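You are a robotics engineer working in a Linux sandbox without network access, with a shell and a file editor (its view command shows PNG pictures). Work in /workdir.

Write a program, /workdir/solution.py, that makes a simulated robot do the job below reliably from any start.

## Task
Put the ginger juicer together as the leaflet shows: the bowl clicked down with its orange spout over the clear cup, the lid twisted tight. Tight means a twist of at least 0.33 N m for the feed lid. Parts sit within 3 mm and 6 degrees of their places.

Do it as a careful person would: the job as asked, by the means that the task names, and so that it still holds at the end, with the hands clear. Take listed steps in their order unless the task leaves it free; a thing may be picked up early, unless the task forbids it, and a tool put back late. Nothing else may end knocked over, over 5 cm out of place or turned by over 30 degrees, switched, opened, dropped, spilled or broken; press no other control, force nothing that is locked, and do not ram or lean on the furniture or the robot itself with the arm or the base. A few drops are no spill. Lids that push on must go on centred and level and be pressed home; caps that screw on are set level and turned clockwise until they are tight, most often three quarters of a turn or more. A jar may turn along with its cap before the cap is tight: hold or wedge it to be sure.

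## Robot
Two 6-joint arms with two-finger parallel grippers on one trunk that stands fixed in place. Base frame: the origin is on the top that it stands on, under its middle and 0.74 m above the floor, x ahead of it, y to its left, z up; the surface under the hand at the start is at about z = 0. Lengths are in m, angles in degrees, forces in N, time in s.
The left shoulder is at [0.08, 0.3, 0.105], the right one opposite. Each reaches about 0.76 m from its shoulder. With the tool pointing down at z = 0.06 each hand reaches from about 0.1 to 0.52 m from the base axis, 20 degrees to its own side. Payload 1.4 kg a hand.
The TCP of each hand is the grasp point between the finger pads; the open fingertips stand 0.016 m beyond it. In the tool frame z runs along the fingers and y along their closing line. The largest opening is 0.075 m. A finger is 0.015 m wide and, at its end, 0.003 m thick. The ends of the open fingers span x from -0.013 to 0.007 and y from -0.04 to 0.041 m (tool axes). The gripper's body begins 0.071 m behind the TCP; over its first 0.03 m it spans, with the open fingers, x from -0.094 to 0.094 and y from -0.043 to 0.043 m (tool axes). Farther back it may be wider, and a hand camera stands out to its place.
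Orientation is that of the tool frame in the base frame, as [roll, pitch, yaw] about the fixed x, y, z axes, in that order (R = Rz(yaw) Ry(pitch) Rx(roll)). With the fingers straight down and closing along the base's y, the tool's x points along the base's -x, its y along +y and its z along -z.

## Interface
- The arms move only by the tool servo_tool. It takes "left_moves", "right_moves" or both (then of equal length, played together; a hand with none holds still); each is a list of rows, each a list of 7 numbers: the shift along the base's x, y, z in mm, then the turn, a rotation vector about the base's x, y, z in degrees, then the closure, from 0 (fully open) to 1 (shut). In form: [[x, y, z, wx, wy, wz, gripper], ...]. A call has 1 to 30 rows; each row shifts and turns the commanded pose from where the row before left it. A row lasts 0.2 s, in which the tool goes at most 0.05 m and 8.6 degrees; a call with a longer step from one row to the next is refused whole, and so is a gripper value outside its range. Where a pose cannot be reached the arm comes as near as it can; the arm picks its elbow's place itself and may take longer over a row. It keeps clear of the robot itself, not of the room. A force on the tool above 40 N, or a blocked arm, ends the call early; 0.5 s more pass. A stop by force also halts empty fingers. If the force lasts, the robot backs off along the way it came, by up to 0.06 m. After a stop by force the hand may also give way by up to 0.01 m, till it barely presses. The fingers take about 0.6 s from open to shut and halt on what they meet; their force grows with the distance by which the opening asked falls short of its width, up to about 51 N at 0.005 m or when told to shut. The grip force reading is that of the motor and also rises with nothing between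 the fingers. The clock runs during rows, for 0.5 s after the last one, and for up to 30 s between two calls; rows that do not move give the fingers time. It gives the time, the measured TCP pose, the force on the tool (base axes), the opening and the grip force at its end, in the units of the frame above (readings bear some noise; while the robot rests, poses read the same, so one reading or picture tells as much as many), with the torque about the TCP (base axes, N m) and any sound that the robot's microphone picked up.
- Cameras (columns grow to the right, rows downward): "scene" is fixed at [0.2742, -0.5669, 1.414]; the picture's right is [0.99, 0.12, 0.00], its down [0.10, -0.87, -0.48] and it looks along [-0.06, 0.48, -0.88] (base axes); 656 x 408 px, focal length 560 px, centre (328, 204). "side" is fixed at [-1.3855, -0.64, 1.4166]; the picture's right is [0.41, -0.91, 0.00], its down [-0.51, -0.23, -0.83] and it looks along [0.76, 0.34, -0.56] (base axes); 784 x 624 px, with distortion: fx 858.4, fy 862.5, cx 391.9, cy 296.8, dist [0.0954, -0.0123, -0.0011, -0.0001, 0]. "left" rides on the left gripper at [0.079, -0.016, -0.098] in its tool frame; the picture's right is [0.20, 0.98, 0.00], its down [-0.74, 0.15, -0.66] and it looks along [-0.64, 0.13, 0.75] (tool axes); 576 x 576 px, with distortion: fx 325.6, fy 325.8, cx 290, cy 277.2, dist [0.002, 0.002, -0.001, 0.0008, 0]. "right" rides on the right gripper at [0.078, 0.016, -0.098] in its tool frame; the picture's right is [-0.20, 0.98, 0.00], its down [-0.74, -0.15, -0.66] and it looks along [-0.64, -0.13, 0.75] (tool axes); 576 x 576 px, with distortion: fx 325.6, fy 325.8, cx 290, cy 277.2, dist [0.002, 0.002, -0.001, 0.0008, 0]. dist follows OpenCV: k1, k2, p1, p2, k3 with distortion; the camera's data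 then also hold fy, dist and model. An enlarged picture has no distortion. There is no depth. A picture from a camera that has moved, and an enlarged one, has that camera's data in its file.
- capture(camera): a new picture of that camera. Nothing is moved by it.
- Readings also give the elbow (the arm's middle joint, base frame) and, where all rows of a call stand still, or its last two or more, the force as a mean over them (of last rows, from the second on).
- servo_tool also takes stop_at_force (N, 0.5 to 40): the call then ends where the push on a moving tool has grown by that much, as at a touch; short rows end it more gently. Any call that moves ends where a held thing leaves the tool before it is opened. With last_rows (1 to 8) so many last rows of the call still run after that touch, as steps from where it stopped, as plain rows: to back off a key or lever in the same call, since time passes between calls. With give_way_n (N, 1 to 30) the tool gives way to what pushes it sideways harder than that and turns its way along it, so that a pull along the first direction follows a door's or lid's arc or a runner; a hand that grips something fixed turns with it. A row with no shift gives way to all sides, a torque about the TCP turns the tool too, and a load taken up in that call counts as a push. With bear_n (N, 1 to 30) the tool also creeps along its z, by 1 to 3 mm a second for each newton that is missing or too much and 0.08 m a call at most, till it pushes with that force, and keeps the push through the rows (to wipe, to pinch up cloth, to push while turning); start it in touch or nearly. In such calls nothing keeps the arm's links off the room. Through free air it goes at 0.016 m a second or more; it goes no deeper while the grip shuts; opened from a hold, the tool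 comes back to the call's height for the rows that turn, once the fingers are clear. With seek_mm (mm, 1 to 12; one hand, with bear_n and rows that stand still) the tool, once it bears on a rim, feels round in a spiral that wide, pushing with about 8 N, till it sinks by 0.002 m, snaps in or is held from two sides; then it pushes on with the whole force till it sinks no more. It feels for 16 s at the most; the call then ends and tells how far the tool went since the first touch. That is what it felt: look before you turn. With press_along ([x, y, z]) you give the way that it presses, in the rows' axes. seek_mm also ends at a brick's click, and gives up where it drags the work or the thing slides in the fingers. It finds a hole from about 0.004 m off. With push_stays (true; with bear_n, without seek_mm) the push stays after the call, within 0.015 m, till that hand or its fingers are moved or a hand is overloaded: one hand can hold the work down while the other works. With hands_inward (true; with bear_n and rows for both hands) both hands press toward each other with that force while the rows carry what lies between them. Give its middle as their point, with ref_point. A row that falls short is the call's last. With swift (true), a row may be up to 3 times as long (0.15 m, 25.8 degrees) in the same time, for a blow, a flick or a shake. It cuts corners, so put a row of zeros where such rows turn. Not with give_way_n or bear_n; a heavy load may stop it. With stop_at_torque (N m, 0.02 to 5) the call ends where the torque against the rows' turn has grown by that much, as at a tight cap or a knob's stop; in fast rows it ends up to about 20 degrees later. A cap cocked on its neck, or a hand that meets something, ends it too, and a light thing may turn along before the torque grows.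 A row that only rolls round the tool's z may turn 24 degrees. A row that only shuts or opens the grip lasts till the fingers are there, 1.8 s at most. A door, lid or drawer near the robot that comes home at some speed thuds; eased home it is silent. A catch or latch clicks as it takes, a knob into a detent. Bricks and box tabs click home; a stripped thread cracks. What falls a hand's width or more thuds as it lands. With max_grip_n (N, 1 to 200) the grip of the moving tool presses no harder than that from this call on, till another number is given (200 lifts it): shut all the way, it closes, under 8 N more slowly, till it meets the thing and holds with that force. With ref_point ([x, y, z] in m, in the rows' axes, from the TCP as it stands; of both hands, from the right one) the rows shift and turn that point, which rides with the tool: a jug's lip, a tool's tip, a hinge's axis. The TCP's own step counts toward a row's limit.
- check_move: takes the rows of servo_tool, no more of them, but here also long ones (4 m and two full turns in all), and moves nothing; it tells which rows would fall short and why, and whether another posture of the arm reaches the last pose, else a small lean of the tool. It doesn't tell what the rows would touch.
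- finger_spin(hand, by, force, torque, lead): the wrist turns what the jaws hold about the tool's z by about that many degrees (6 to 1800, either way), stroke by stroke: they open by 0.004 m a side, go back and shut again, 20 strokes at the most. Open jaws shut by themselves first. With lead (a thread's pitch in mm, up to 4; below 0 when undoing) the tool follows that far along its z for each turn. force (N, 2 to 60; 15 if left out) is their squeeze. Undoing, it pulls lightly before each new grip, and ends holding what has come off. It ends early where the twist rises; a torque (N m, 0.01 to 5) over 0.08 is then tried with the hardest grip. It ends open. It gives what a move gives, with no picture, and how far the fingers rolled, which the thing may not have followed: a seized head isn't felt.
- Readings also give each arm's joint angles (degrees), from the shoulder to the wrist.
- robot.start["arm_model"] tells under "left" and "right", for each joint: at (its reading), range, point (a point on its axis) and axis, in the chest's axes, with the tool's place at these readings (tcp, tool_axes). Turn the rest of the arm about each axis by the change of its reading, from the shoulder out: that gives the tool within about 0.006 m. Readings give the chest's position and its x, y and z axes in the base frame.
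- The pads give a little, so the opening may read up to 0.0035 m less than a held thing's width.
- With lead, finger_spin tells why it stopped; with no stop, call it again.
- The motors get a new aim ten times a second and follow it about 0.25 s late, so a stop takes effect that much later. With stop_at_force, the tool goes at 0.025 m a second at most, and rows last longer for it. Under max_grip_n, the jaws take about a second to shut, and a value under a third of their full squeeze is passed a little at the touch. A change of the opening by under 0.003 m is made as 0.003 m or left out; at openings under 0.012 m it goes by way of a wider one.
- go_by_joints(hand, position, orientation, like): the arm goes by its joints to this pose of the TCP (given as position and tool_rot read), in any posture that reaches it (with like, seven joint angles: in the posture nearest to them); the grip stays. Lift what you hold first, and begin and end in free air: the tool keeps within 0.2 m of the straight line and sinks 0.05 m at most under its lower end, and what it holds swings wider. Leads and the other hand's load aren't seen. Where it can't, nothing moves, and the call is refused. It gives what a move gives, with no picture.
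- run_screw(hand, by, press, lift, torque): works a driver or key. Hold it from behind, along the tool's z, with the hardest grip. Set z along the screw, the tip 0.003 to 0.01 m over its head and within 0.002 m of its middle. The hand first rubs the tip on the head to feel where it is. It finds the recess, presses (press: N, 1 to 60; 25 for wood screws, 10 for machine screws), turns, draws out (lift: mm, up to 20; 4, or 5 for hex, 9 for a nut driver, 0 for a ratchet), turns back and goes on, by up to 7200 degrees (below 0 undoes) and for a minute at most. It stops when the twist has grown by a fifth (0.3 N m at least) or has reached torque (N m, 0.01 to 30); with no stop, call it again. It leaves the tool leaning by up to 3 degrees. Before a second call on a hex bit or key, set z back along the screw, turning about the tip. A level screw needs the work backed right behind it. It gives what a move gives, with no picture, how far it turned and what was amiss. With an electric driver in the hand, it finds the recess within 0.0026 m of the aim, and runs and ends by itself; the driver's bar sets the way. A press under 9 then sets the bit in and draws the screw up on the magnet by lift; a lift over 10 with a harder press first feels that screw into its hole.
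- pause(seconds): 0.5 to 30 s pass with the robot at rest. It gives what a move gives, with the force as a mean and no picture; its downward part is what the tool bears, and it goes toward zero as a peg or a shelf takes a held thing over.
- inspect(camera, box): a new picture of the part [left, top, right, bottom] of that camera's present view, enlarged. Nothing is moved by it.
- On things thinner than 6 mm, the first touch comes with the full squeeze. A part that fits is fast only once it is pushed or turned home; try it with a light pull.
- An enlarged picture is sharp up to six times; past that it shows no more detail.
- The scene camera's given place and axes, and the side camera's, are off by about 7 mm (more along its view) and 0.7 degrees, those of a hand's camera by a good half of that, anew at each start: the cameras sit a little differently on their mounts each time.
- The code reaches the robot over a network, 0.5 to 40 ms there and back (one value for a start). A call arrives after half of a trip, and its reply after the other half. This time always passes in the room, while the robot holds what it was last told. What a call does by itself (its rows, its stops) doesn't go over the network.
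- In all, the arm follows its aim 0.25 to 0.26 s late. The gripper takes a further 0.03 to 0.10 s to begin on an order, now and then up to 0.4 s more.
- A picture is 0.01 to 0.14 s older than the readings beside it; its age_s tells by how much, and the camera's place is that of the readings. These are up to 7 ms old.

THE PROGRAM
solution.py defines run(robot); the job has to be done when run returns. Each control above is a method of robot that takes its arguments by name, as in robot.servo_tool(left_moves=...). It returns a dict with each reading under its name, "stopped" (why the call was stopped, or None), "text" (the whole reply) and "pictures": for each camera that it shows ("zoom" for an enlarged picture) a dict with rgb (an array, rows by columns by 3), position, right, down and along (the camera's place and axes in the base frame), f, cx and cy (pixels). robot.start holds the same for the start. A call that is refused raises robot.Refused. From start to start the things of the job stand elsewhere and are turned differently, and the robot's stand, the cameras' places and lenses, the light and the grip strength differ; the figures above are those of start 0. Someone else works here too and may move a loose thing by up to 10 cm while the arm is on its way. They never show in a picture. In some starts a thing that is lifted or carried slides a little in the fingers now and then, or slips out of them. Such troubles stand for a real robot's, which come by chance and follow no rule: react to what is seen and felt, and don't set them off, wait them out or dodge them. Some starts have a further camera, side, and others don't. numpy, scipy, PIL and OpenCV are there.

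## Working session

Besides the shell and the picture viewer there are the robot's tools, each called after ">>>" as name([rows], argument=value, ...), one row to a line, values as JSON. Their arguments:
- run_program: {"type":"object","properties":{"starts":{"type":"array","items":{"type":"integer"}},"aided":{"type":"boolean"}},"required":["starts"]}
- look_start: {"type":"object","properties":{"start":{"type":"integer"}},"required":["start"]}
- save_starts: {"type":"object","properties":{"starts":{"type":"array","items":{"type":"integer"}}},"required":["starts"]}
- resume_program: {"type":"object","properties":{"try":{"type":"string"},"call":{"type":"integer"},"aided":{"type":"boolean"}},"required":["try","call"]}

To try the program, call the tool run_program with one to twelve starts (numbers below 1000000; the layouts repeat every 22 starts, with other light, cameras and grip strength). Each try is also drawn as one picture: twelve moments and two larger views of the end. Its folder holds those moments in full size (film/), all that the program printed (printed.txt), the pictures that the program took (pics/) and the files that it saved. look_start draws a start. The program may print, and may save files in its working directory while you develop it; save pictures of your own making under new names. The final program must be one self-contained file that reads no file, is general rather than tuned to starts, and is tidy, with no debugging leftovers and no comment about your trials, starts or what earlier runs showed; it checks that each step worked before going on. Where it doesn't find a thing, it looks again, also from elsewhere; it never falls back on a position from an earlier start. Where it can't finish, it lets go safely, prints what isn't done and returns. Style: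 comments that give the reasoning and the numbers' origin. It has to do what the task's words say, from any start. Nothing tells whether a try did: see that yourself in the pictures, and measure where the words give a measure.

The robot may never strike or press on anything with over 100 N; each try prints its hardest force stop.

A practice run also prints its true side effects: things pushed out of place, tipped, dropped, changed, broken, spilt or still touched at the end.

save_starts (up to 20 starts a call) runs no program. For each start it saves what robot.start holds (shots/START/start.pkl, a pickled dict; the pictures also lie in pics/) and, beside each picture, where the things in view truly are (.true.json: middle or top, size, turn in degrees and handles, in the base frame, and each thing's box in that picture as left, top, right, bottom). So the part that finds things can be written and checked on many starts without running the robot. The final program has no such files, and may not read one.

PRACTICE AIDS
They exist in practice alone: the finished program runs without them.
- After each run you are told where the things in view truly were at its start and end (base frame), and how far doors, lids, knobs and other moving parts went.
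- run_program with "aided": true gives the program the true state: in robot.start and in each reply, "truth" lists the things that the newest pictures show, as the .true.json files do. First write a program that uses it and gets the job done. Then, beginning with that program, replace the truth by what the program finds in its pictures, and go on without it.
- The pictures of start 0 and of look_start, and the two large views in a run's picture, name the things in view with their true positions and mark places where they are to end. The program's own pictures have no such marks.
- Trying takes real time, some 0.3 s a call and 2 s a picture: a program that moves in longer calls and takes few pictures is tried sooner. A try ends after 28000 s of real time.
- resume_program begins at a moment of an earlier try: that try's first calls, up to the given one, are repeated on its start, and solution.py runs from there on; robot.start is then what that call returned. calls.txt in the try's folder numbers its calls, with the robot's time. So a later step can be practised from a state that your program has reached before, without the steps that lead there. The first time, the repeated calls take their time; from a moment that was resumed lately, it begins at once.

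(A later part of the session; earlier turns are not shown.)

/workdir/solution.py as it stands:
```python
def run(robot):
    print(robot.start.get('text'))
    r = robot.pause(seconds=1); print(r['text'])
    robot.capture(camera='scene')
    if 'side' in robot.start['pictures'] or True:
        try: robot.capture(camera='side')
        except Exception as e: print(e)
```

View /tmp/a.png

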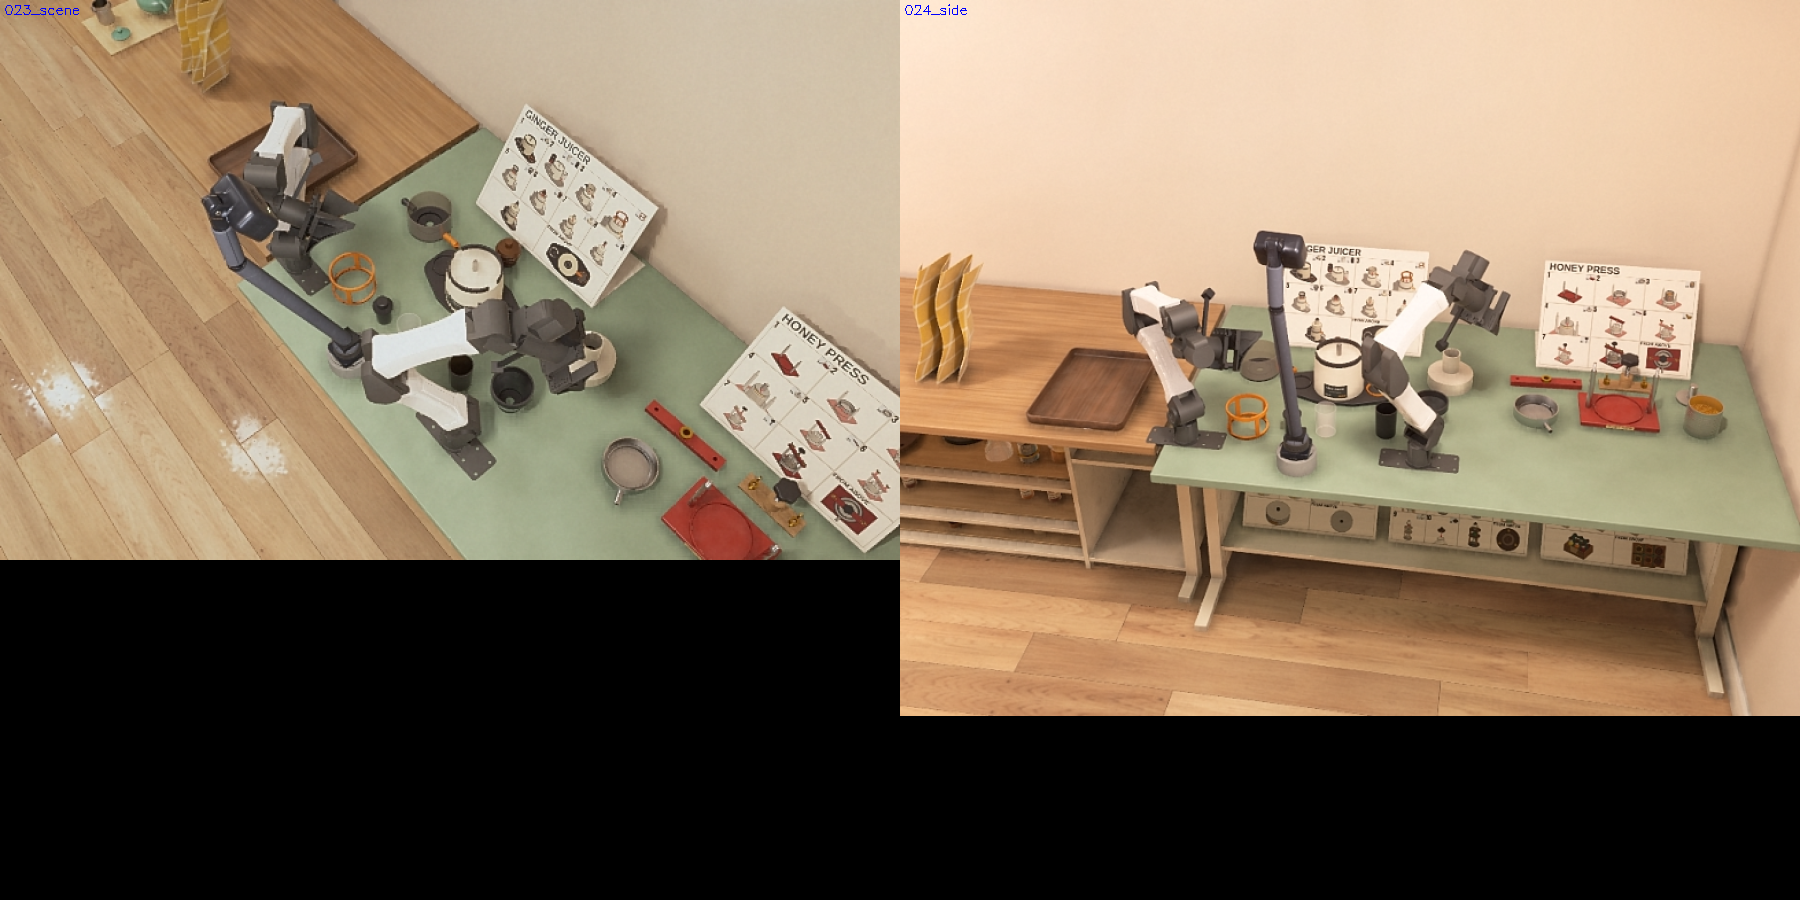

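```bash
cd /workdir; ls; ls src runs dev; wc -l src/*.py; cat src/build.sh; cat src/p1_geometry.py
```

```text
dev
pics
runs
shots
solution.py
src
start0
dev:
ba.py
ba8.pkl
cal.pkl
cal.py
cal2.py
cal3.py
cor8.pkl
e1.py
e2.py
e3.py
e4.py
e5.py
fing.pkl
fing.py
geo.py
geo0.py
k1.py
kin.py
kin0.py
m8.pkl
meas.py
mont.py
mosaic.py
motion0.py
rect.py
vis.py

runs:
002_start0
003_start7
004_start8
005_start10
005_start3
005_start9
006_start8
007_start17
008_start0
008_start5
009_start0
009_start5
010_start5
011_start5

src:
build.sh
dev_survey.py
dv.py
p1_geometry.py
p2_shapes.py
p3_vision.py
p4_arm.py
p5_scene.py
p6_cell.py
t1.py
t2.py
t3.py
t4.py
t5.py
t6.py
t7.py
   22 src/dev_survey.py
   50 src/dv.py
  200 src/p1_geometry.py
  166 src/p2_shapes.py
  223 src/p3_vision.py
  246 src/p4_arm.py
   95 src/p5_scene.py
  148 src/p6_cell.py
   15 src/t1.py
   14 src/t2.py
   20 src/t3.py
    8 src/t4.py
    4 src/t5.py
   11 src/t6.py
    8 src/t7.py
 1230 total
#!/bin/sh
cd /workdir/src; cat p[0-9]*.py "$@" > ../solution.py; python3 -c "import ast,sys; ast.parse(open('../solution.py').read())"
"""Puts the ginger juicer together, in the order of its leaflet.

The arms' readings are off by degrees, and the parts fit with a play of 1 to 2 mm. So everything
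is measured with the two hand cameras, by laying the parts' known outlines over the edges in the
pictures. The base serves as the gauge from which each arm's errors are learnt. While one hand
sets a part in, the other hand's camera watches from the side.

Lengths are in metres and angles in radians; tables of shapes are written in millimetres.
A frame is a 4 x 4 matrix. Most functions also take arrays of frames or postures.
"""
from dataclasses import dataclass

import cv2
import numpy as np
from scipy.optimize import least_squares
from scipy.spatial.transform import Rotation

MM, DEG = 1e-3, np.pi / 180
UP = np.array([0.0, 0.0, 1.0])


class Trouble(Exception):
    """A step did not work; the message says what was seen or felt."""


# ---------------------------------------------------------------------------------------------
# Frames
# ---------------------------------------------------------------------------------------------

def spin(axis, angle):
    """The rotation about x, y or z (axis 0, 1 or 2)."""
    angle = np.asarray(angle, float)
    i, j = (axis + 1) % 3, (axis + 2) % 3
    R = np.zeros(angle.shape + (3, 3))
    R[..., axis, axis] = 1
    R[..., i, i] = R[..., j, j] = np.cos(angle)
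    R[..., j, i], R[..., i, j] = np.sin(angle), -np.sin(angle)
    return R


def frame(R=np.eye(3), p=(0, 0, 0)):
    p = np.asarray(p, float)
    T = np.zeros(np.broadcast_shapes(R.shape[:-2], p.shape[:-1]) + (4, 4))
    T[..., :3, :3], T[..., :3, 3], T[..., 3, 3] = R, p, 1
    return T


def inverse(T):
    R = np.swapaxes(T[..., :3, :3], -1, -2)
    return frame(R, -(R @ T[..., :3, 3:])[..., 0])


def carry(T, points):
    """Points given in frame T, in the frame that T is given in."""
    return points @ np.swapaxes(T[..., :3, :3], -1, -2) + T[..., None, :3, 3]


def twist(v):
    """The frame of a shift v[:3] and a rotation vector v[3:]."""
    return frame(Rotation.from_rotvec(v[..., 3:]).as_matrix(), v[..., :3])


def untwist(T):
    return np.concatenate([T[..., :3, 3], Rotation.from_matrix(T[..., :3, :3]).as_rotvec()], -1)


def raised(T, height):
    return frame(p=np.multiply.outer(height, UP)) @ T


def turned(T, angle):
    """T turned about its own z."""
    return T @ frame(spin(2, angle))


def heading(T):
    return np.arctan2(T[..., 1, 0], T[..., 0, 0])


def lean(T):
    return np.arccos(np.clip(T[..., 2, 2], -1, 1))


def standing(T):
    """T set upright on the table."""
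    return frame(spin(2, heading(T)), T[..., :3, 3] * [1, 1, 0])


def wrap(angle):
    return (angle + np.pi) % (2 * np.pi) - np.pi


def length(v):
    return np.linalg.norm(v, axis=-1)


def unit(v):
    return v / np.maximum(length(v), 1e-12)[..., None]


def grid(*axes):
    """All combinations of the given values, one to a row."""
    return np.stack(np.meshgrid(*axes, indexing="ij"), -1).reshape(-1, len(axes)).astype(float)


def spread(shift, turn):
    """Six standard deviations from those of the shifts (mm) and of the turns (degrees)."""
    return np.r_[np.broadcast_to(shift, 3) * MM, np.broadcast_to(turn, 3) * DEG] + 1e-7


# ---------------------------------------------------------------------------------------------
# The arm's build. Lengths and ranges are those of robot.start["arm_model"]; side is 1 for the
# left arm and -1 for its mirror image. A posture q holds the six joints that move.
# ---------------------------------------------------------------------------------------------

SHOULDER_OFFSET, UPPER_ARM, FOREARM, WRIST = 0.02, 0.264, np.array([0.245, 0, 0.060]), 0.074
TCP_FROM_WRIST = np.array([0.044, 0.0, 0.1663])
# The elbow (third) and the wrist's yaw (fifth) are kept from where the arm is singular.
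JOINT_RANGE = np.array([[-148, -88, 22, -88, 12, -118], [173, 118, 175, 88, 168, 118]]) * DEG


def foot(side):
    return np.array([0.06, 0.3 * side, 0.105])


def link_frames(side, q):
    """The frames of the upper arm, the forearm, the wrist and the tool."""
    q = np.moveaxis(q, -1, 0)
    upper = frame(spin(2, -side * q[0]), foot(side)) @ frame(spin(1, q[1]), (SHOULDER_OFFSET, 0, 0))
    fore = upper @ frame(spin(1, q[2] - np.pi / 2), (0, 0, UPPER_ARM))
    wrist = fore @ frame(spin(1, q[3]), FOREARM)
    roll = spin(2, side * (q[4] - np.pi / 2)) @ spin(0, -side * q[5]) @ spin(1, np.pi / 2)
    return upper, fore, wrist, wrist @ frame(roll, (WRIST, 0, 0)) @ frame(p=TCP_FROM_WRIST)


def posture_for(side, T):
    """The posture that puts the tool at T; NaN where it is out of reach."""
    R = T[..., :3, :3]
    x, y, z = np.moveaxis(T[..., :3, 3] - R @ TCP_FROM_WRIST - foot(side), -1, 0)
    azimuth = np.arctan2(y, x)
    # What is left of the rotation is pitch (joints 2 to 4), yaw (joint 5) and roll (joint 6).
    M = spin(2, -azimuth) @ R @ spin(1, -np.pi / 2)
    pitch = wrap(np.arctan2(-M[..., 2, 0], M[..., 0, 0]) - np.pi / 2) + np.pi / 2
    yaw = np.arcsin(np.clip(M[..., 1, 0], -1, 1))
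    roll = np.arctan2(-M[..., 1, 2], M[..., 1, 1])
    out, up = np.hypot(x, y) - SHOULDER_OFFSET - WRIST * np.cos(pitch), z + WRIST * np.sin(pitch)
    a, b, c = UPPER_ARM, length(FOREARM), np.hypot(out, up)
    with np.errstate(invalid="ignore"):
        shoulder = np.arctan2(out, up) - np.arccos((a * a + c * c - b * b) / (2 * a * c))
        elbow = np.pi - np.arccos((a * a + b * b - c * c) / (2 * a * b))
    elbow = elbow + np.arctan2(FOREARM[2], FOREARM[0])
    return np.stack([-side * azimuth, shoulder, elbow, pitch - shoulder - elbow + np.pi / 2,
                     np.pi / 2 + side * yaw, -side * roll], -1)


def joint_room(q):
    """How far the posture is from the nearest end of a joint's range."""
    return np.nan_to_num(np.minimum(q - JOINT_RANGE[0], JOINT_RANGE[1] - q), nan=-np.pi).min(-1)


def camera_mount(side):
    """The hand camera's frame (right, down, along) in the tool frame, as the robot gives it."""
    along = unit(np.array([-0.643, 0.133 * side, 0.754]))
    down = unit(np.cross(along, [0.2026 * side, 0.979, 0]))
    return frame(np.c_[np.cross(down, along), down, along], (0.0785, -0.0164 * side, -0.0976))


# Cross sections of a finger, measured in pictures: z, least x, most x, thickness (tool frame).
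FINGER = np.array([(15, -6, 8, 2.5), (-12.5, -26, 8, 6.4), (-34, -46, 8, 15.5),
                   (-48, -93, 8, 21.5), (-71, -93, 5, 25)]) * MM
FULL_WIDTH = 0.075


def finger_corners(width, levels=FINGER[:, 0]):
    """The corners of both fingers' cross sections at these z: (finger, level, corner, xyz)."""
    back, front, thick = (np.interp(-levels, -FINGER[:, 0], FINGER[:, k]) for k in (1, 2, 3))
    one = np.array([[x, width / 2 + y, levels] for x in (back, front) for y in (0 * thick, thick)])
    one = one.transpose(2, 0, 1)
    return np.array([one, one * [1, -1, 1]])


def ball_chain(start, end, radius, count):
    return np.c_[np.linspace(start, end, count), np.full(count, radius)] * MM


def hand_balls(side, width):
    """Balls (x, y, z, radius) that stand for the gripper and its camera, in the tool frame."""
    corners = finger_corners(width, np.array([15, 8, 0, -12, -24, -36, -48, -66]) * MM)
    points = np.vstack([corners.reshape(-1, 3), (corners[:, 4:, 1] + corners[:, 4:, 3]).reshape(-1, 3) / 2])
    body = np.c_[grid([-80, -44, -8], [-34, 0, 34], [-76]), np.full(9, 17)] * MM
    camera = ball_chain((30, -8 * side, -95), (84, -17 * side, -103), 0, 3)
    camera[:, 3] = np.array([12, 12, 27]) * MM
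    return np.vstack([np.c_[points, np.zeros(len(points))], body, camera,
                      ball_chain((-44, 0, -110), (-44, 0, -170), 36, 3)])


# Balls for the upper arm, the forearm and the wrist, in their frames.
LINK_BALLS = (ball_chain((0, 0, 0), (0, 0, 264), 45, 6),
              ball_chain((45, 0, 55), (245, 0, 60), 42, 5),
              ball_chain((37, 0, 0), (74, 0, 0), 42, 2))
```

```bash
cd /workdir; cat src/p2_shapes.py src/p3_vision.py
```

```text
# ---------------------------------------------------------------------------------------------
# The things' shapes, measured in enlarged pictures from many sides
# ---------------------------------------------------------------------------------------------

# A tint weighs red, green and blue so that a body comes out higher than what lies behind it.
DARK, PALE, RUDDY, CLEAR = (-1, -1, -1), (1, 0, 0), (1, -1, 0), (0, 0, 0)


class Lathed:
    """A body of revolution about the z of frame `at`.

    profile: corners (radius, z), counter-clockwise, so that the outside is met going up.
    quiet:   corners that make no edge in a picture.
    rough:   sides whose silhouette is not the profile's.
    gap:     half the width of a cut right through the body along x.
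    """

    def __init__(self, profile, tint, at=np.eye(4), quiet=(), rough=(), gap=0):
        self.profile = np.array(profile, float) * MM
        self.tint, self.at, self.quiet, self.rough, self.gap = tint, at, quiet, rough, gap * MM
        self.sides = np.roll(self.profile, -1, 0) - self.profile
        self.normals = unit(self.sides[:, ::-1] * [1, -1])

    def edges(self, eye, step):
        """Points on the rims and flanks seen from eye: place, tangent, normal, whether on the silhouette."""
        eye = carry(inverse(self.at), eye[None])[0]
        eye_radius, eye_angle = max(length(eye[:2]), 1e-6), np.arctan2(eye[1], eye[0])
        rows = [np.zeros((0, 9))]  # radius, z, angle; tangent (out, up, around); normal (out, up); silhouette
        for i, (corner, side, normal) in enumerate(zip(self.profile, self.sides, self.normals)):
            if corner[0] > 0 and i not in self.quiet:
                count = max(8, int(2 * np.pi * corner[0] / step))
                rim = np.tile(np.r_[corner, 0, 0, 0, 1, unit(normal + self.normals[i - 1]), 0], (count, 1))
                rim[:, 2] = (np.arange(count) + 0.37 * i) * 2 * np.pi / count
                to_eye = np.c_[eye_radius * np.cos(rim[:, 2] - eye_angle), np.full(count, eye[2])] - corner
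                rim[:, 8] = (to_eye @ normal > 0) != (to_eye @ self.normals[i - 1] > 0)
                rows.append(rim)
            if normal[0] > 0.2 and i not in self.rough:
                # The silhouette lies where the line of sight is square to the normal.
                cos = (normal @ corner - normal[1] * eye[2]) / (normal[0] * eye_radius)
                count = round(length(side) / step)
                for sign in (-1, 1) if abs(cos) < 0.98 and count else ():
                    line = np.tile(np.r_[corner, eye_angle + sign * np.arccos(cos), unit(side), 0, normal, 1],
                                   (count, 1))
                    line[:, :2] += np.outer((np.arange(count) + 0.5) / count, side)
                    rows.append(line)
        rows = np.vstack(rows)
        rows = rows[abs(rows[:, 0] * np.sin(rows[:, 2])) >= self.gap]
        r, z, angle, out, up, around, n_out, n_up, silhouette = rows.T
        c, s, R = np.cos(angle), np.sin(angle), self.at[:3, :3].T
        return (carry(self.at, np.c_[r * c, r * s, z]),
                np.c_[out * c - around * s, out * s + around * c, up] @ R,
                np.c_[n_out * c, n_out * s, n_up] @ R, silhouette > 0)

    def hides(self, points, eye):
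        """Whether the line from each point to the eye crosses one of the profile's cones."""
        if self.tint == CLEAR:
            return np.zeros(len(points), bool)
        local = carry(inverse(self.at), np.vstack([points, eye]))
        (x, y, z), (dx, dy, dz) = local[:-1].T[..., None], (local[-1] - local[:-1]).T[..., None]
        (r0, z0), (dr, rise) = self.profile.T, self.sides.T
        rise = np.where(rise == 0, 2e-5, rise)  # a flat ring is taken as a very flat cone
        e, f = r0 + dr / rise * (z - z0), dr / rise * dz
        a, b, c = dx * dx + dy * dy - f * f, x * dx + y * dy - e * f, x * x + y * y - e * e
        with np.errstate(invalid="ignore", divide="ignore"):
            t = (-b + np.multiply.outer([-1, 1], np.sqrt(b * b - a * c))) / a
        u = (z + t * dz - z0) / rise
        return ((t > 0) & (t < 1) & (u >= 0) & (u <= 1)).any((0, 2))


class Slab:
    """A flat thing with a clockwise outline in the xy plane of frame `at`; it hides nothing."""

    def __init__(self, outline, thickness, tint, at=np.eye(4)):
        self.corners, self.thickness = np.array(outline, float) * MM, thickness * MM
        self.tint, self.at = tint, at

    def edges(self, eye, step):
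        eye = carry(inverse(self.at), eye[None])[0]
        rows = []
        for start, end in zip(self.corners, np.roll(self.corners, -1, 0)):
            along = unit(end - start)
            normal = np.array([-along[1], along[0]])
            # The silhouette is the lower edge on the near side and the upper edge on the far side.
            z, up = (0.3 * MM, -1) if (eye[:2] - start) @ normal > 0 else (self.thickness - 0.4 * MM, 1)
            count = max(1, round(length(end - start) / step))
            rows += [[*(start + u * (end - start)), z, *along, 0, *normal, up]
                     for u in (np.arange(count) + 0.5) / count]
        rows, R = np.array(rows), self.at[:3, :3].T
        return carry(self.at, rows[:, :3]), rows[:, 3:6] @ R, unit(rows[:, 6:]) @ R, np.ones(len(rows), bool)

    def hides(self, points, eye):
        return np.zeros(len(points), bool)


def tube(inner, outer, low, high, tint, **options):
    return Lathed([(outer, low), (outer, high), (inner, high), (inner, low)], tint, **options)


def spout(sign, tint):
    return Lathed([(0, 58), (7.3, 58), (7.3, 100), (0, 100)], tint, quiet=(1, 2),
                  at=frame(spin(1, sign * np.pi / 2), (0, 0, 10 * MM)))


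RING_OFFSET = 108 * MM  # from the base's axis to each cup's ring; the orange one lies toward +x
CUP = [(0, 0), (25.8, 0), (28.5, 80), (25.8, 80), (23.5, 2), (0, 2)]
PLATE_QUARTER = np.array([(48, 76), (56, 74.5), (125, 50), (135, 45), (142, 37), (146, 24)])
PLATE_HALF = np.vstack([PLATE_QUARTER, PLATE_QUARTER[::-1] * [1, -1]])
MOTOR = Lathed([(0, 12), (68.2, 12), (64.8, 115), (0, 115)], PALE, quiet=(2,))
LEAFLET_WIDTH, LEAFLET_SLOPE, LEAFLET_LEAN = 420, 282, 20 * DEG

# Every shape stands on z = 0 about its own z axis. The bowl's orange spout points along +x.
SHAPES = {
    "motor": [MOTOR, tube(59.5, 64.7, 115, 127.5, DARK)],
    "base": [MOTOR, tube(59.5, 64.7, 115, 127.5, DARK, gap=14),
             Slab(np.vstack([PLATE_HALF, -PLATE_HALF]), 12, DARK),
             tube(28, 31.5, 12, 16, CLEAR, quiet=(0, 3), at=frame(p=(RING_OFFSET, 0, 0))),
             tube(28, 31.5, 12, 16, CLEAR, quiet=(0, 3), at=frame(p=(-RING_OFFSET, 0, 0)))],
    "juice cup": [Lathed(CUP, CLEAR)],
    "pulp cup": [Lathed(CUP, DARK, quiet=(4,))],
    "bowl": [tube(55, 58, 5, 66, CLEAR, quiet=(0, 3)), spout(1, RUDDY), spout(-1, DARK),
             Lathed([(9.5, 0), (58, 0), (58, 5), (34.5, 5), (34.5, 11), (31.5, 11), (31.5, 5), (9.5, 5)],
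                    DARK, quiet=(0, 3, 6))],
    "cage": [tube(48.9, 53.8, 0, 8, RUDDY), tube(48.9, 53.8, 60, 70, RUDDY)],
    "strainer": [Lathed([(9, 0), (30, 0), (30, 10), (45.5, 62), (47, 62), (47, 80), (43, 80), (43, 62),
                         (27, 10), (27, 3), (9, 3)], DARK, quiet=(0, 3, 9))],
    "auger": [Lathed([(0, 0), (23, 0), (30.4, 54), (26, 61), (9, 63), (9, 82), (0, 82)], RUDDY, rough=(1,))],
    "lid": [Lathed([(59.5, 0), (62.5, 0), (62.5, 36.5), (24.2, 46.5), (24.2, 100), (21.2, 100),
                    (21.2, 43), (59.5, 33)], PALE, quiet=(0, 7))],
    "pusher": [Lathed([(0, 0), (19, 0), (19, 55), (24, 55), (24, 61), (13, 61), (14.4, 80.4), (12, 83),
                       (0, 83)], DARK, quiet=(2,))],
    # The printed face rises from the leaflet's y axis and leans back toward +x.
    "leaflet": [Slab(grid([0, LEAFLET_SLOPE], [-LEAFLET_WIDTH / 2, LEAFLET_WIDTH / 2])[[0, 1, 3, 2]], 0.7, PALE,
                     at=frame(spin(1, LEAFLET_LEAN - np.pi / 2)))],
}

# For keeping clear, each thing is a set of upright tubes: x, y, inner and outer radius, z from, z to.
BULK = {name: np.array(tubes, float) * MM for name, tubes in {
    "base": [(0, 0, 0, 68, 0, 115), (0, 0, 59, 66, 115, 128), (0, 0, 0, 8, 115, 151),
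             (-95, 0, 0, 55, 0, 16), (95, 0, 0, 55, 0, 16)],
    "juice cup": [(0, 0, 25, 28.5, 0, 80)],
    "pulp cup": [(0, 0, 25, 28.5, 0, 80)],
    "bowl": [(0, 0, 55, 58, 0, 66), (0, 0, 0, 58, 0, 11)]
            + [(x, 0, 0, 10, 0, 18) for x in (-100, -84, -68, 68, 84, 100)],
    "cage": [(0, 0, 49, 54, 0, 70)],
    "strainer": [(0, 0, 43, 47, 62, 80), (0, 0, 0, 45, 0, 55)],
    "auger": [(0, 0, 0, 33, 0, 57), (0, 0, 0, 26, 57, 62), (0, 0, 0, 9, 62, 82)],
    "lid": [(0, 0, 0, 62.5, 0, 40), (0, 0, 0, 45, 40, 46), (0, 0, 0, 24.2, 46, 100)],
    "pusher": [(0, 0, 0, 19, 0, 55), (0, 0, 0, 24, 55, 61), (0, 0, 0, 14.4, 61, 83)],
}.items()}


def height_of(name):
    return BULK[name][:, 5].max()


def part_balls(name):
    """Balls on the outside of a part, in its own frame."""
    points = [np.zeros((1, 3))]
    for x, y, _, radius, low, high in BULK[name]:
        angle, z = grid(np.linspace(0, 2 * np.pi, 3 + int(radius / (6 * MM)), endpoint=False),
                        np.linspace(low, high, 1 + int(np.ceil((high - low) / (40 * MM))))).T
        points.append(np.c_[x + radius * np.cos(angle), y + radius * np.sin(angle), z])
    points = np.vstack(points)
    return np.c_[points, np.zeros(len(points))]


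# ---------------------------------------------------------------------------------------------
# Seeing: outlines laid over edges. Edges, unlike colours, stand glare and colour casts.
# ---------------------------------------------------------------------------------------------

def sample(image, pixels):
    """The image's values at any array of (column, row), interpolated."""
    flat = pixels.reshape(-1, 2).astype(np.float32)
    # OpenCV wants the points as a picture of limited size.
    padded = np.vstack([flat, np.zeros((1024 - len(flat) % 1024, 2), np.float32)]).reshape(-1, 1024, 2)
    values = cv2.remap(image, padded, None, cv2.INTER_LINEAR, borderMode=cv2.BORDER_REPLICATE)
    return values.reshape(padded.size // 2, -1)[:len(flat)].reshape(pixels.shape[:-1] + image.shape[2:])


def edge_normals(points, tangents):
    """The direction across an edge in the picture; both arguments in the camera's frame."""
    along = unit(tangents[..., :2] * points[..., 2:] - points[..., :2] * tangents[..., 2:])
    return along[..., ::-1] * [1, -1]


class View:
    """A hand camera's picture with the arm and the posture that it was taken in."""

    def __init__(self, picture, arm):
        self.arm, self.q = arm, arm.q.copy()
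        self.image = cv2.GaussianBlur(picture["rgb"].astype(np.float32), (0, 0), 0.8)
        self.focal = np.array([picture["f"], picture.get("fy", picture["f"])])
        self.centre = np.array([picture["cx"], picture["cy"]]) - 0.5  # pixels are counted from their middles
        self.distortion = picture.get("dist", np.zeros(5))
        self.free = np.ones(self.image.shape[:2], np.uint8)
        self.fields = {}

    @property
    def camera(self):
        return self.arm.camera(self.q)

    def project(self, points):
        """Pixels of points given in the camera's frame."""
        x, y = np.moveaxis(points[..., :2] / np.maximum(points[..., 2:], 1 * MM), -1, 0)
        k1, k2, p1, p2 = self.distortion[:4]
        x, y = np.clip(x, -2, 2), np.clip(y, -2, 2)  # the lens model holds only near the picture
        r2 = x * x + y * y
        gain = 1 + r2 * (k1 + k2 * r2) + 2 * (p1 * y + p2 * x)
        return np.stack([x * gain + p2 * r2, y * gain + p1 * r2], -1) * self.focal + self.centre

    def blank_out(self, width, balls):
        """Marks what the camera's own gripper and the given balls cover."""
        to_camera = inverse(self.arm.mount)
        pieces = [finger[k:k + 2].reshape(-1, 3) for finger in finger_corners(width) for k in range(len(FINGER) - 1)]
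        pieces.append(grid([-93, 8], [-65, 65], [-58, -110]) * MM)
        for piece in pieces:
            hull = cv2.convexHull(self.project(carry(to_camera, piece)).astype(np.int32))
            cv2.fillConvexPoly(self.free, hull, 0)
        centres = carry(inverse(self.camera), balls[:, :3])
        for centre, pixel, radius in zip(centres, self.project(centres), balls[:, 3] + 8 * MM):
            if centre[2] > 0.45 * length(centre):
                cv2.circle(self.free, pixel.astype(int).tolist(), int(self.focal[0] * radius / centre[2]), 0, -1)
        rim = 2 * int(self.focal[0] * 0.012) + 1  # 1.5 mm at the fingertips
        self.free = cv2.erode(self.free, np.ones((rim, rim), np.uint8))
        self.free[:4] = self.free[-4:] = self.free[:, :4] = self.free[:, -4:] = 0

    def shows(self, pixels):
        column, row = np.moveaxis(np.clip(pixels, 0, np.array(self.free.shape[::-1]) - 1).astype(int), -1, 0)
        return self.free[row, column] > 0

    def colours(self, points):
        """The colours at those of the points that the picture shows."""
        pixels = self.project(carry(inverse(self.camera), points))
        return sample(self.image, pixels[self.shows(pixels)])

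    def agreement(self, points, tangents, blur):
        """From -1 to 1: how well edges within `blur` pixels run along the given ones."""
        level = max(0, round(2 * np.log2(blur)))
        if level not in self.fields:
            gx, gy = (cv2.Sobel(self.image, cv2.CV_32F, k, 1 - k, scale=1 / 8) for k in (1, 0))
            xx, xy, yy = (gx * gx).sum(2), (gx * gy).sum(2), (gy * gy).sum(2)
            # The doubled angle makes light-dark and dark-light alike. Slopes over 3 grey levels a
            # pixel, which is above the grain, all count the same, so that clear parts show too.
            field = np.dstack([xx - yy, 2 * xy]) / (xx + yy + 3.0 ** 2)[..., None]
            self.fields[level] = cv2.GaussianBlur(field, (0, 0), 2 ** (level / 2))
        pixels = self.project(points)
        (nx, ny), field = np.moveaxis(edge_normals(points, tangents), -1, 0), sample(self.fields[level], pixels)
        return field[..., 0] * (nx * nx - ny * ny) + field[..., 1] * 2 * nx * ny, self.shows(pixels)

    def nearest_edges(self, pixels, normals, tints, scale):
        """For each pixel the way to the best edge along its outward normal, and a weight from 0 to 1."""
        steps = np.arange(-np.ceil(2.5 * scale) - 2, np.ceil(2.5 * scale) + 2.5)
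        beside = np.array([-1.5, 0, 1.5])[:, None] * (normals[:, ::-1] * [-1, 1])[:, None, None]
        strip = sample(self.image, pixels[:, None, None] + steps[:, None, None] * normals[:, None, None] + beside)
        change = (strip[:, 2:].mean(2) - strip[:, :-2].mean(2)) / 2
        slope = length(change)
        before, here, after = slope[:, :-2], slope[:, 1:-1], slope[:, 2:]
        sideways = length(strip[:, 2:-2, 2] - strip[:, 2:-2, 0]) / 3
        peak = (here > before) & (here >= after) & (sideways < here / 2)
        offset = steps[2:-2] + peak * (before - after) / np.minimum(2 * (before - 2 * here + after), -1e-6)
        # A solid body's silhouette is a strong edge at which its tint drops; this tells apart the
        # many close edges of rims. Other edges only have to stand above the grain.
        needed = np.where(tints.any(1), 7.0, 3.0)[:, None]
        weight = peak * here ** 2 / (here ** 2 + needed ** 2) * np.exp(-(offset / scale) ** 2 / 2)
        weight[(change[:, 1:-1] * tints[:, None]).sum(2) > 0] *= 0.1
        return (offset * weight ** 2).sum(1) / ((weight ** 2).sum(1) + 1e-9), weight.max(1)


def outline(name, poses, camera, step):
    """Those edges of a thing that nothing in poses hides, in its own frame.

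    Gives points, tangents (turned so that edge_normals points out of the body), tints and worth.
    A crease within a solid body may show or not, as the light falls, and so is worth less.
    """
    eye = camera[:3, 3]
    local_eye = carry(inverse(poses[name]), eye[None])[0]
    edges = [body.edges(local_eye, step) for body in SHAPES[name]]
    points, tangents, normals, silhouette = map(np.concatenate, zip(*edges))
    tints = np.repeat([body.tint for body in SHAPES[name]], [len(edge[0]) for edge in edges], axis=0)
    worth = np.where(silhouette | ~tints.any(1), 1.0, 0.3)
    tangents[(np.cross(tangents, points - local_eye) * normals).sum(1) < 0] *= -1
    off_surface = carry(poses[name], points + 0.4 * MM * normals)
    seen = (off_surface - eye) @ camera[:3, 2] > 30 * MM
    for other, pose in poses.items():
        local = carry(inverse(pose), np.vstack([off_surface, eye]))
        for body in SHAPES[other]:
            seen[seen] = ~body.hides(local[:-1][seen], local[-1])
    return points[seen], tangents[seen], (tints * silhouette[:, None])[seen], worth[seen]


def scan(views, name, poses, moves, blur):
    """Scores the thing's pose in poses after each of the moves (frames, in its own axes).

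    blur (m) is how far an edge may be off and still count. The score is the mean agreement of
    the edges in view, pulled toward 0 where less than one whole outline is seen.
    """
    total, seen = np.zeros(len(moves)), np.zeros(len(moves))
    for view in views:
        camera = view.camera
        points, tangents, _, worth = outline(name, poses, camera, 10 * MM)
        to_camera = inverse(camera) @ poses[name]
        middle = carry(to_camera, np.array([[0, 0, 40 * MM]]))[0]
        if len(points) == 0 or middle[2] < 0.3 * length(middle):
            continue
        T = to_camera @ moves
        value, shown = view.agreement(carry(T, points), tangents @ np.swapaxes(T[:, :3, :3], 1, 2),
                                      blur * view.focal[0] / middle[2])
        total += (value * shown) @ worth / worth.sum()
        seen += shown @ worth / worth.sum()
    return total / (seen + 0.3)


@dataclass
class Fit:
    poses: dict        # of all things, the fitted ones updated
    support: dict      # for each thing, the share of its edges in view that the pictures bear out
    seen: dict         # for each thing, how many whole outlines the pictures show
    information: dict  # for each fitted thing, the inverse covariance of its twist


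def fit(views, poses, loose, anchors=(), reach=4 * MM, camera_spread=spread(1.0, 0.2)):
    """Moves the things in loose (name: standard deviations in its axes) onto the pictures' edges.

    The anchors stay put and only tell the cameras' own small errors; those of the arm model are
    about 1 mm and 0.2 degrees. Each round matches edges and takes a Gauss-Newton step, while the
    matching distance shrinks from reach to about a pixel.
    """
    stations = list({(view.arm.name, *view.q): view.camera for view in views}.items())
    slot = {key: 6 * k for k, key in enumerate([*loose, *dict(stations)])}
    prior = np.concatenate([*loose.values()] + [camera_spread] * len(stations)) ** -2.0
    state, now = np.zeros(len(prior)), dict(poses)
    for distance in np.r_[np.geomspace(reach, 0.4 * MM, 8), 0.4 * MM]:
        H, g = np.diag(prior), -prior * state
        hits, counts, seen = ({name: 0.0 for name in [*loose, *anchors]} for _ in range(3))
        for view in views:
            k = slot[(view.arm.name, *view.q)]
            camera = view.camera @ twist(state[k:k + 6])
            for name in hits:
                T = inverse(camera) @ now[name]
                edges = outline(name, now, camera, max(2.5 * MM, 4 * length(T[:3, 3]) / view.focal[0]))
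                shown = view.shows(view.project(carry(T, edges[0])))
                if shown.sum() < 8:
                    continue
                own, tangents, tints, worth = (column[shown] for column in edges)
                points = carry(T, own)
                pixels, normals = view.project(points), edge_normals(points, tangents @ T[:3, :3].T)
                per_metre = view.focal[0] / np.median(points[:, 2])
                offset, weight = view.nearest_edges(pixels, normals, tints, np.hypot(0.6, distance * per_metre))
                weight *= worth
                hits[name], counts[name] = hits[name] + weight.sum(), counts[name] + worth.sum()
                seen[name] += shown.mean()
                # How the edge moves across itself when its point moves, in pixels a metre.
                pull = np.c_[normals, -(normals * points[:, :2]).sum(1) / points[:, 2]] * view.focal[0] / points[:, 2:]
                J = np.zeros((len(points), len(state)))
                J[:, k:k + 6] = -np.c_[pull, np.cross(points, pull)]
                if name in loose:
                    pull = pull @ T[:3, :3]
                    J[:, slot[name]:slot[name] + 6] = np.c_[pull, np.cross(own, pull)]
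                # Neighbouring points err together: by about half a pixel and 0.3 mm, six at a time.
                weight = weight / (6 * (0.5 ** 2 + (0.3 * MM * per_metre) ** 2))
                H += J.T @ (J * weight[:, None])
                g += J.T @ (weight * offset)
        state += np.linalg.solve(H, g)
        now.update({name: poses[name] @ twist(state[slot[name]:slot[name] + 6]) for name in loose})
    covariance = np.linalg.inv(H)
    return Fit(now, {name: hits[name] / max(counts[name], 1) for name in hits}, seen,
               {name: np.linalg.inv(covariance[slot[name]:, slot[name]:][:6, :6]) for name in loose})


# The fingers' edges as the hand camera sees them: x, distance out from the pad, z (tool frame).
FINGER_OUTLINE = np.array([(-36, 0.6, -21.5), (-6, -0.7, 13), (8, -0.7, 15.5), (7.7, 1.9, 13.5),
                           (8, 6.4, -12.5), (7.8, 21.5, -48), (4.7, 24.7, -54)]) * MM


def find_mount(views, width):
    """Where the camera truly sits on its gripper, told by the fingers in its own pictures."""
    sides = np.diff(FINGER_OUTLINE, axis=0)
    points = np.vstack([FINGER_OUTLINE[:-1] + u * sides for u in np.arange(0.05, 1, 0.1)]) + [0, width / 2, 0]
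    tangents = np.tile(sides, (10, 1))
    points, tangents = np.vstack([points, points * [1, -1, 1]]), np.vstack([tangents, tangents * [1, -1, 1]])
    mount = camera_mount(views[0].arm.side)
    for step, across, along in ((1.5 * MM, 6, 13), (0.4 * MM, 3, 5)):
        mounts = mount @ frame(p=step * grid(*(np.arange(-n, n + 1) for n in (across, across, along))))
        score = sum(view.agreement(carry(inverse(mounts), points), tangents @ mount[:3, :3], 1.5)[0].mean(1)
                    for view in views)
        mount = mounts[score.argmax()]
    return mount
```

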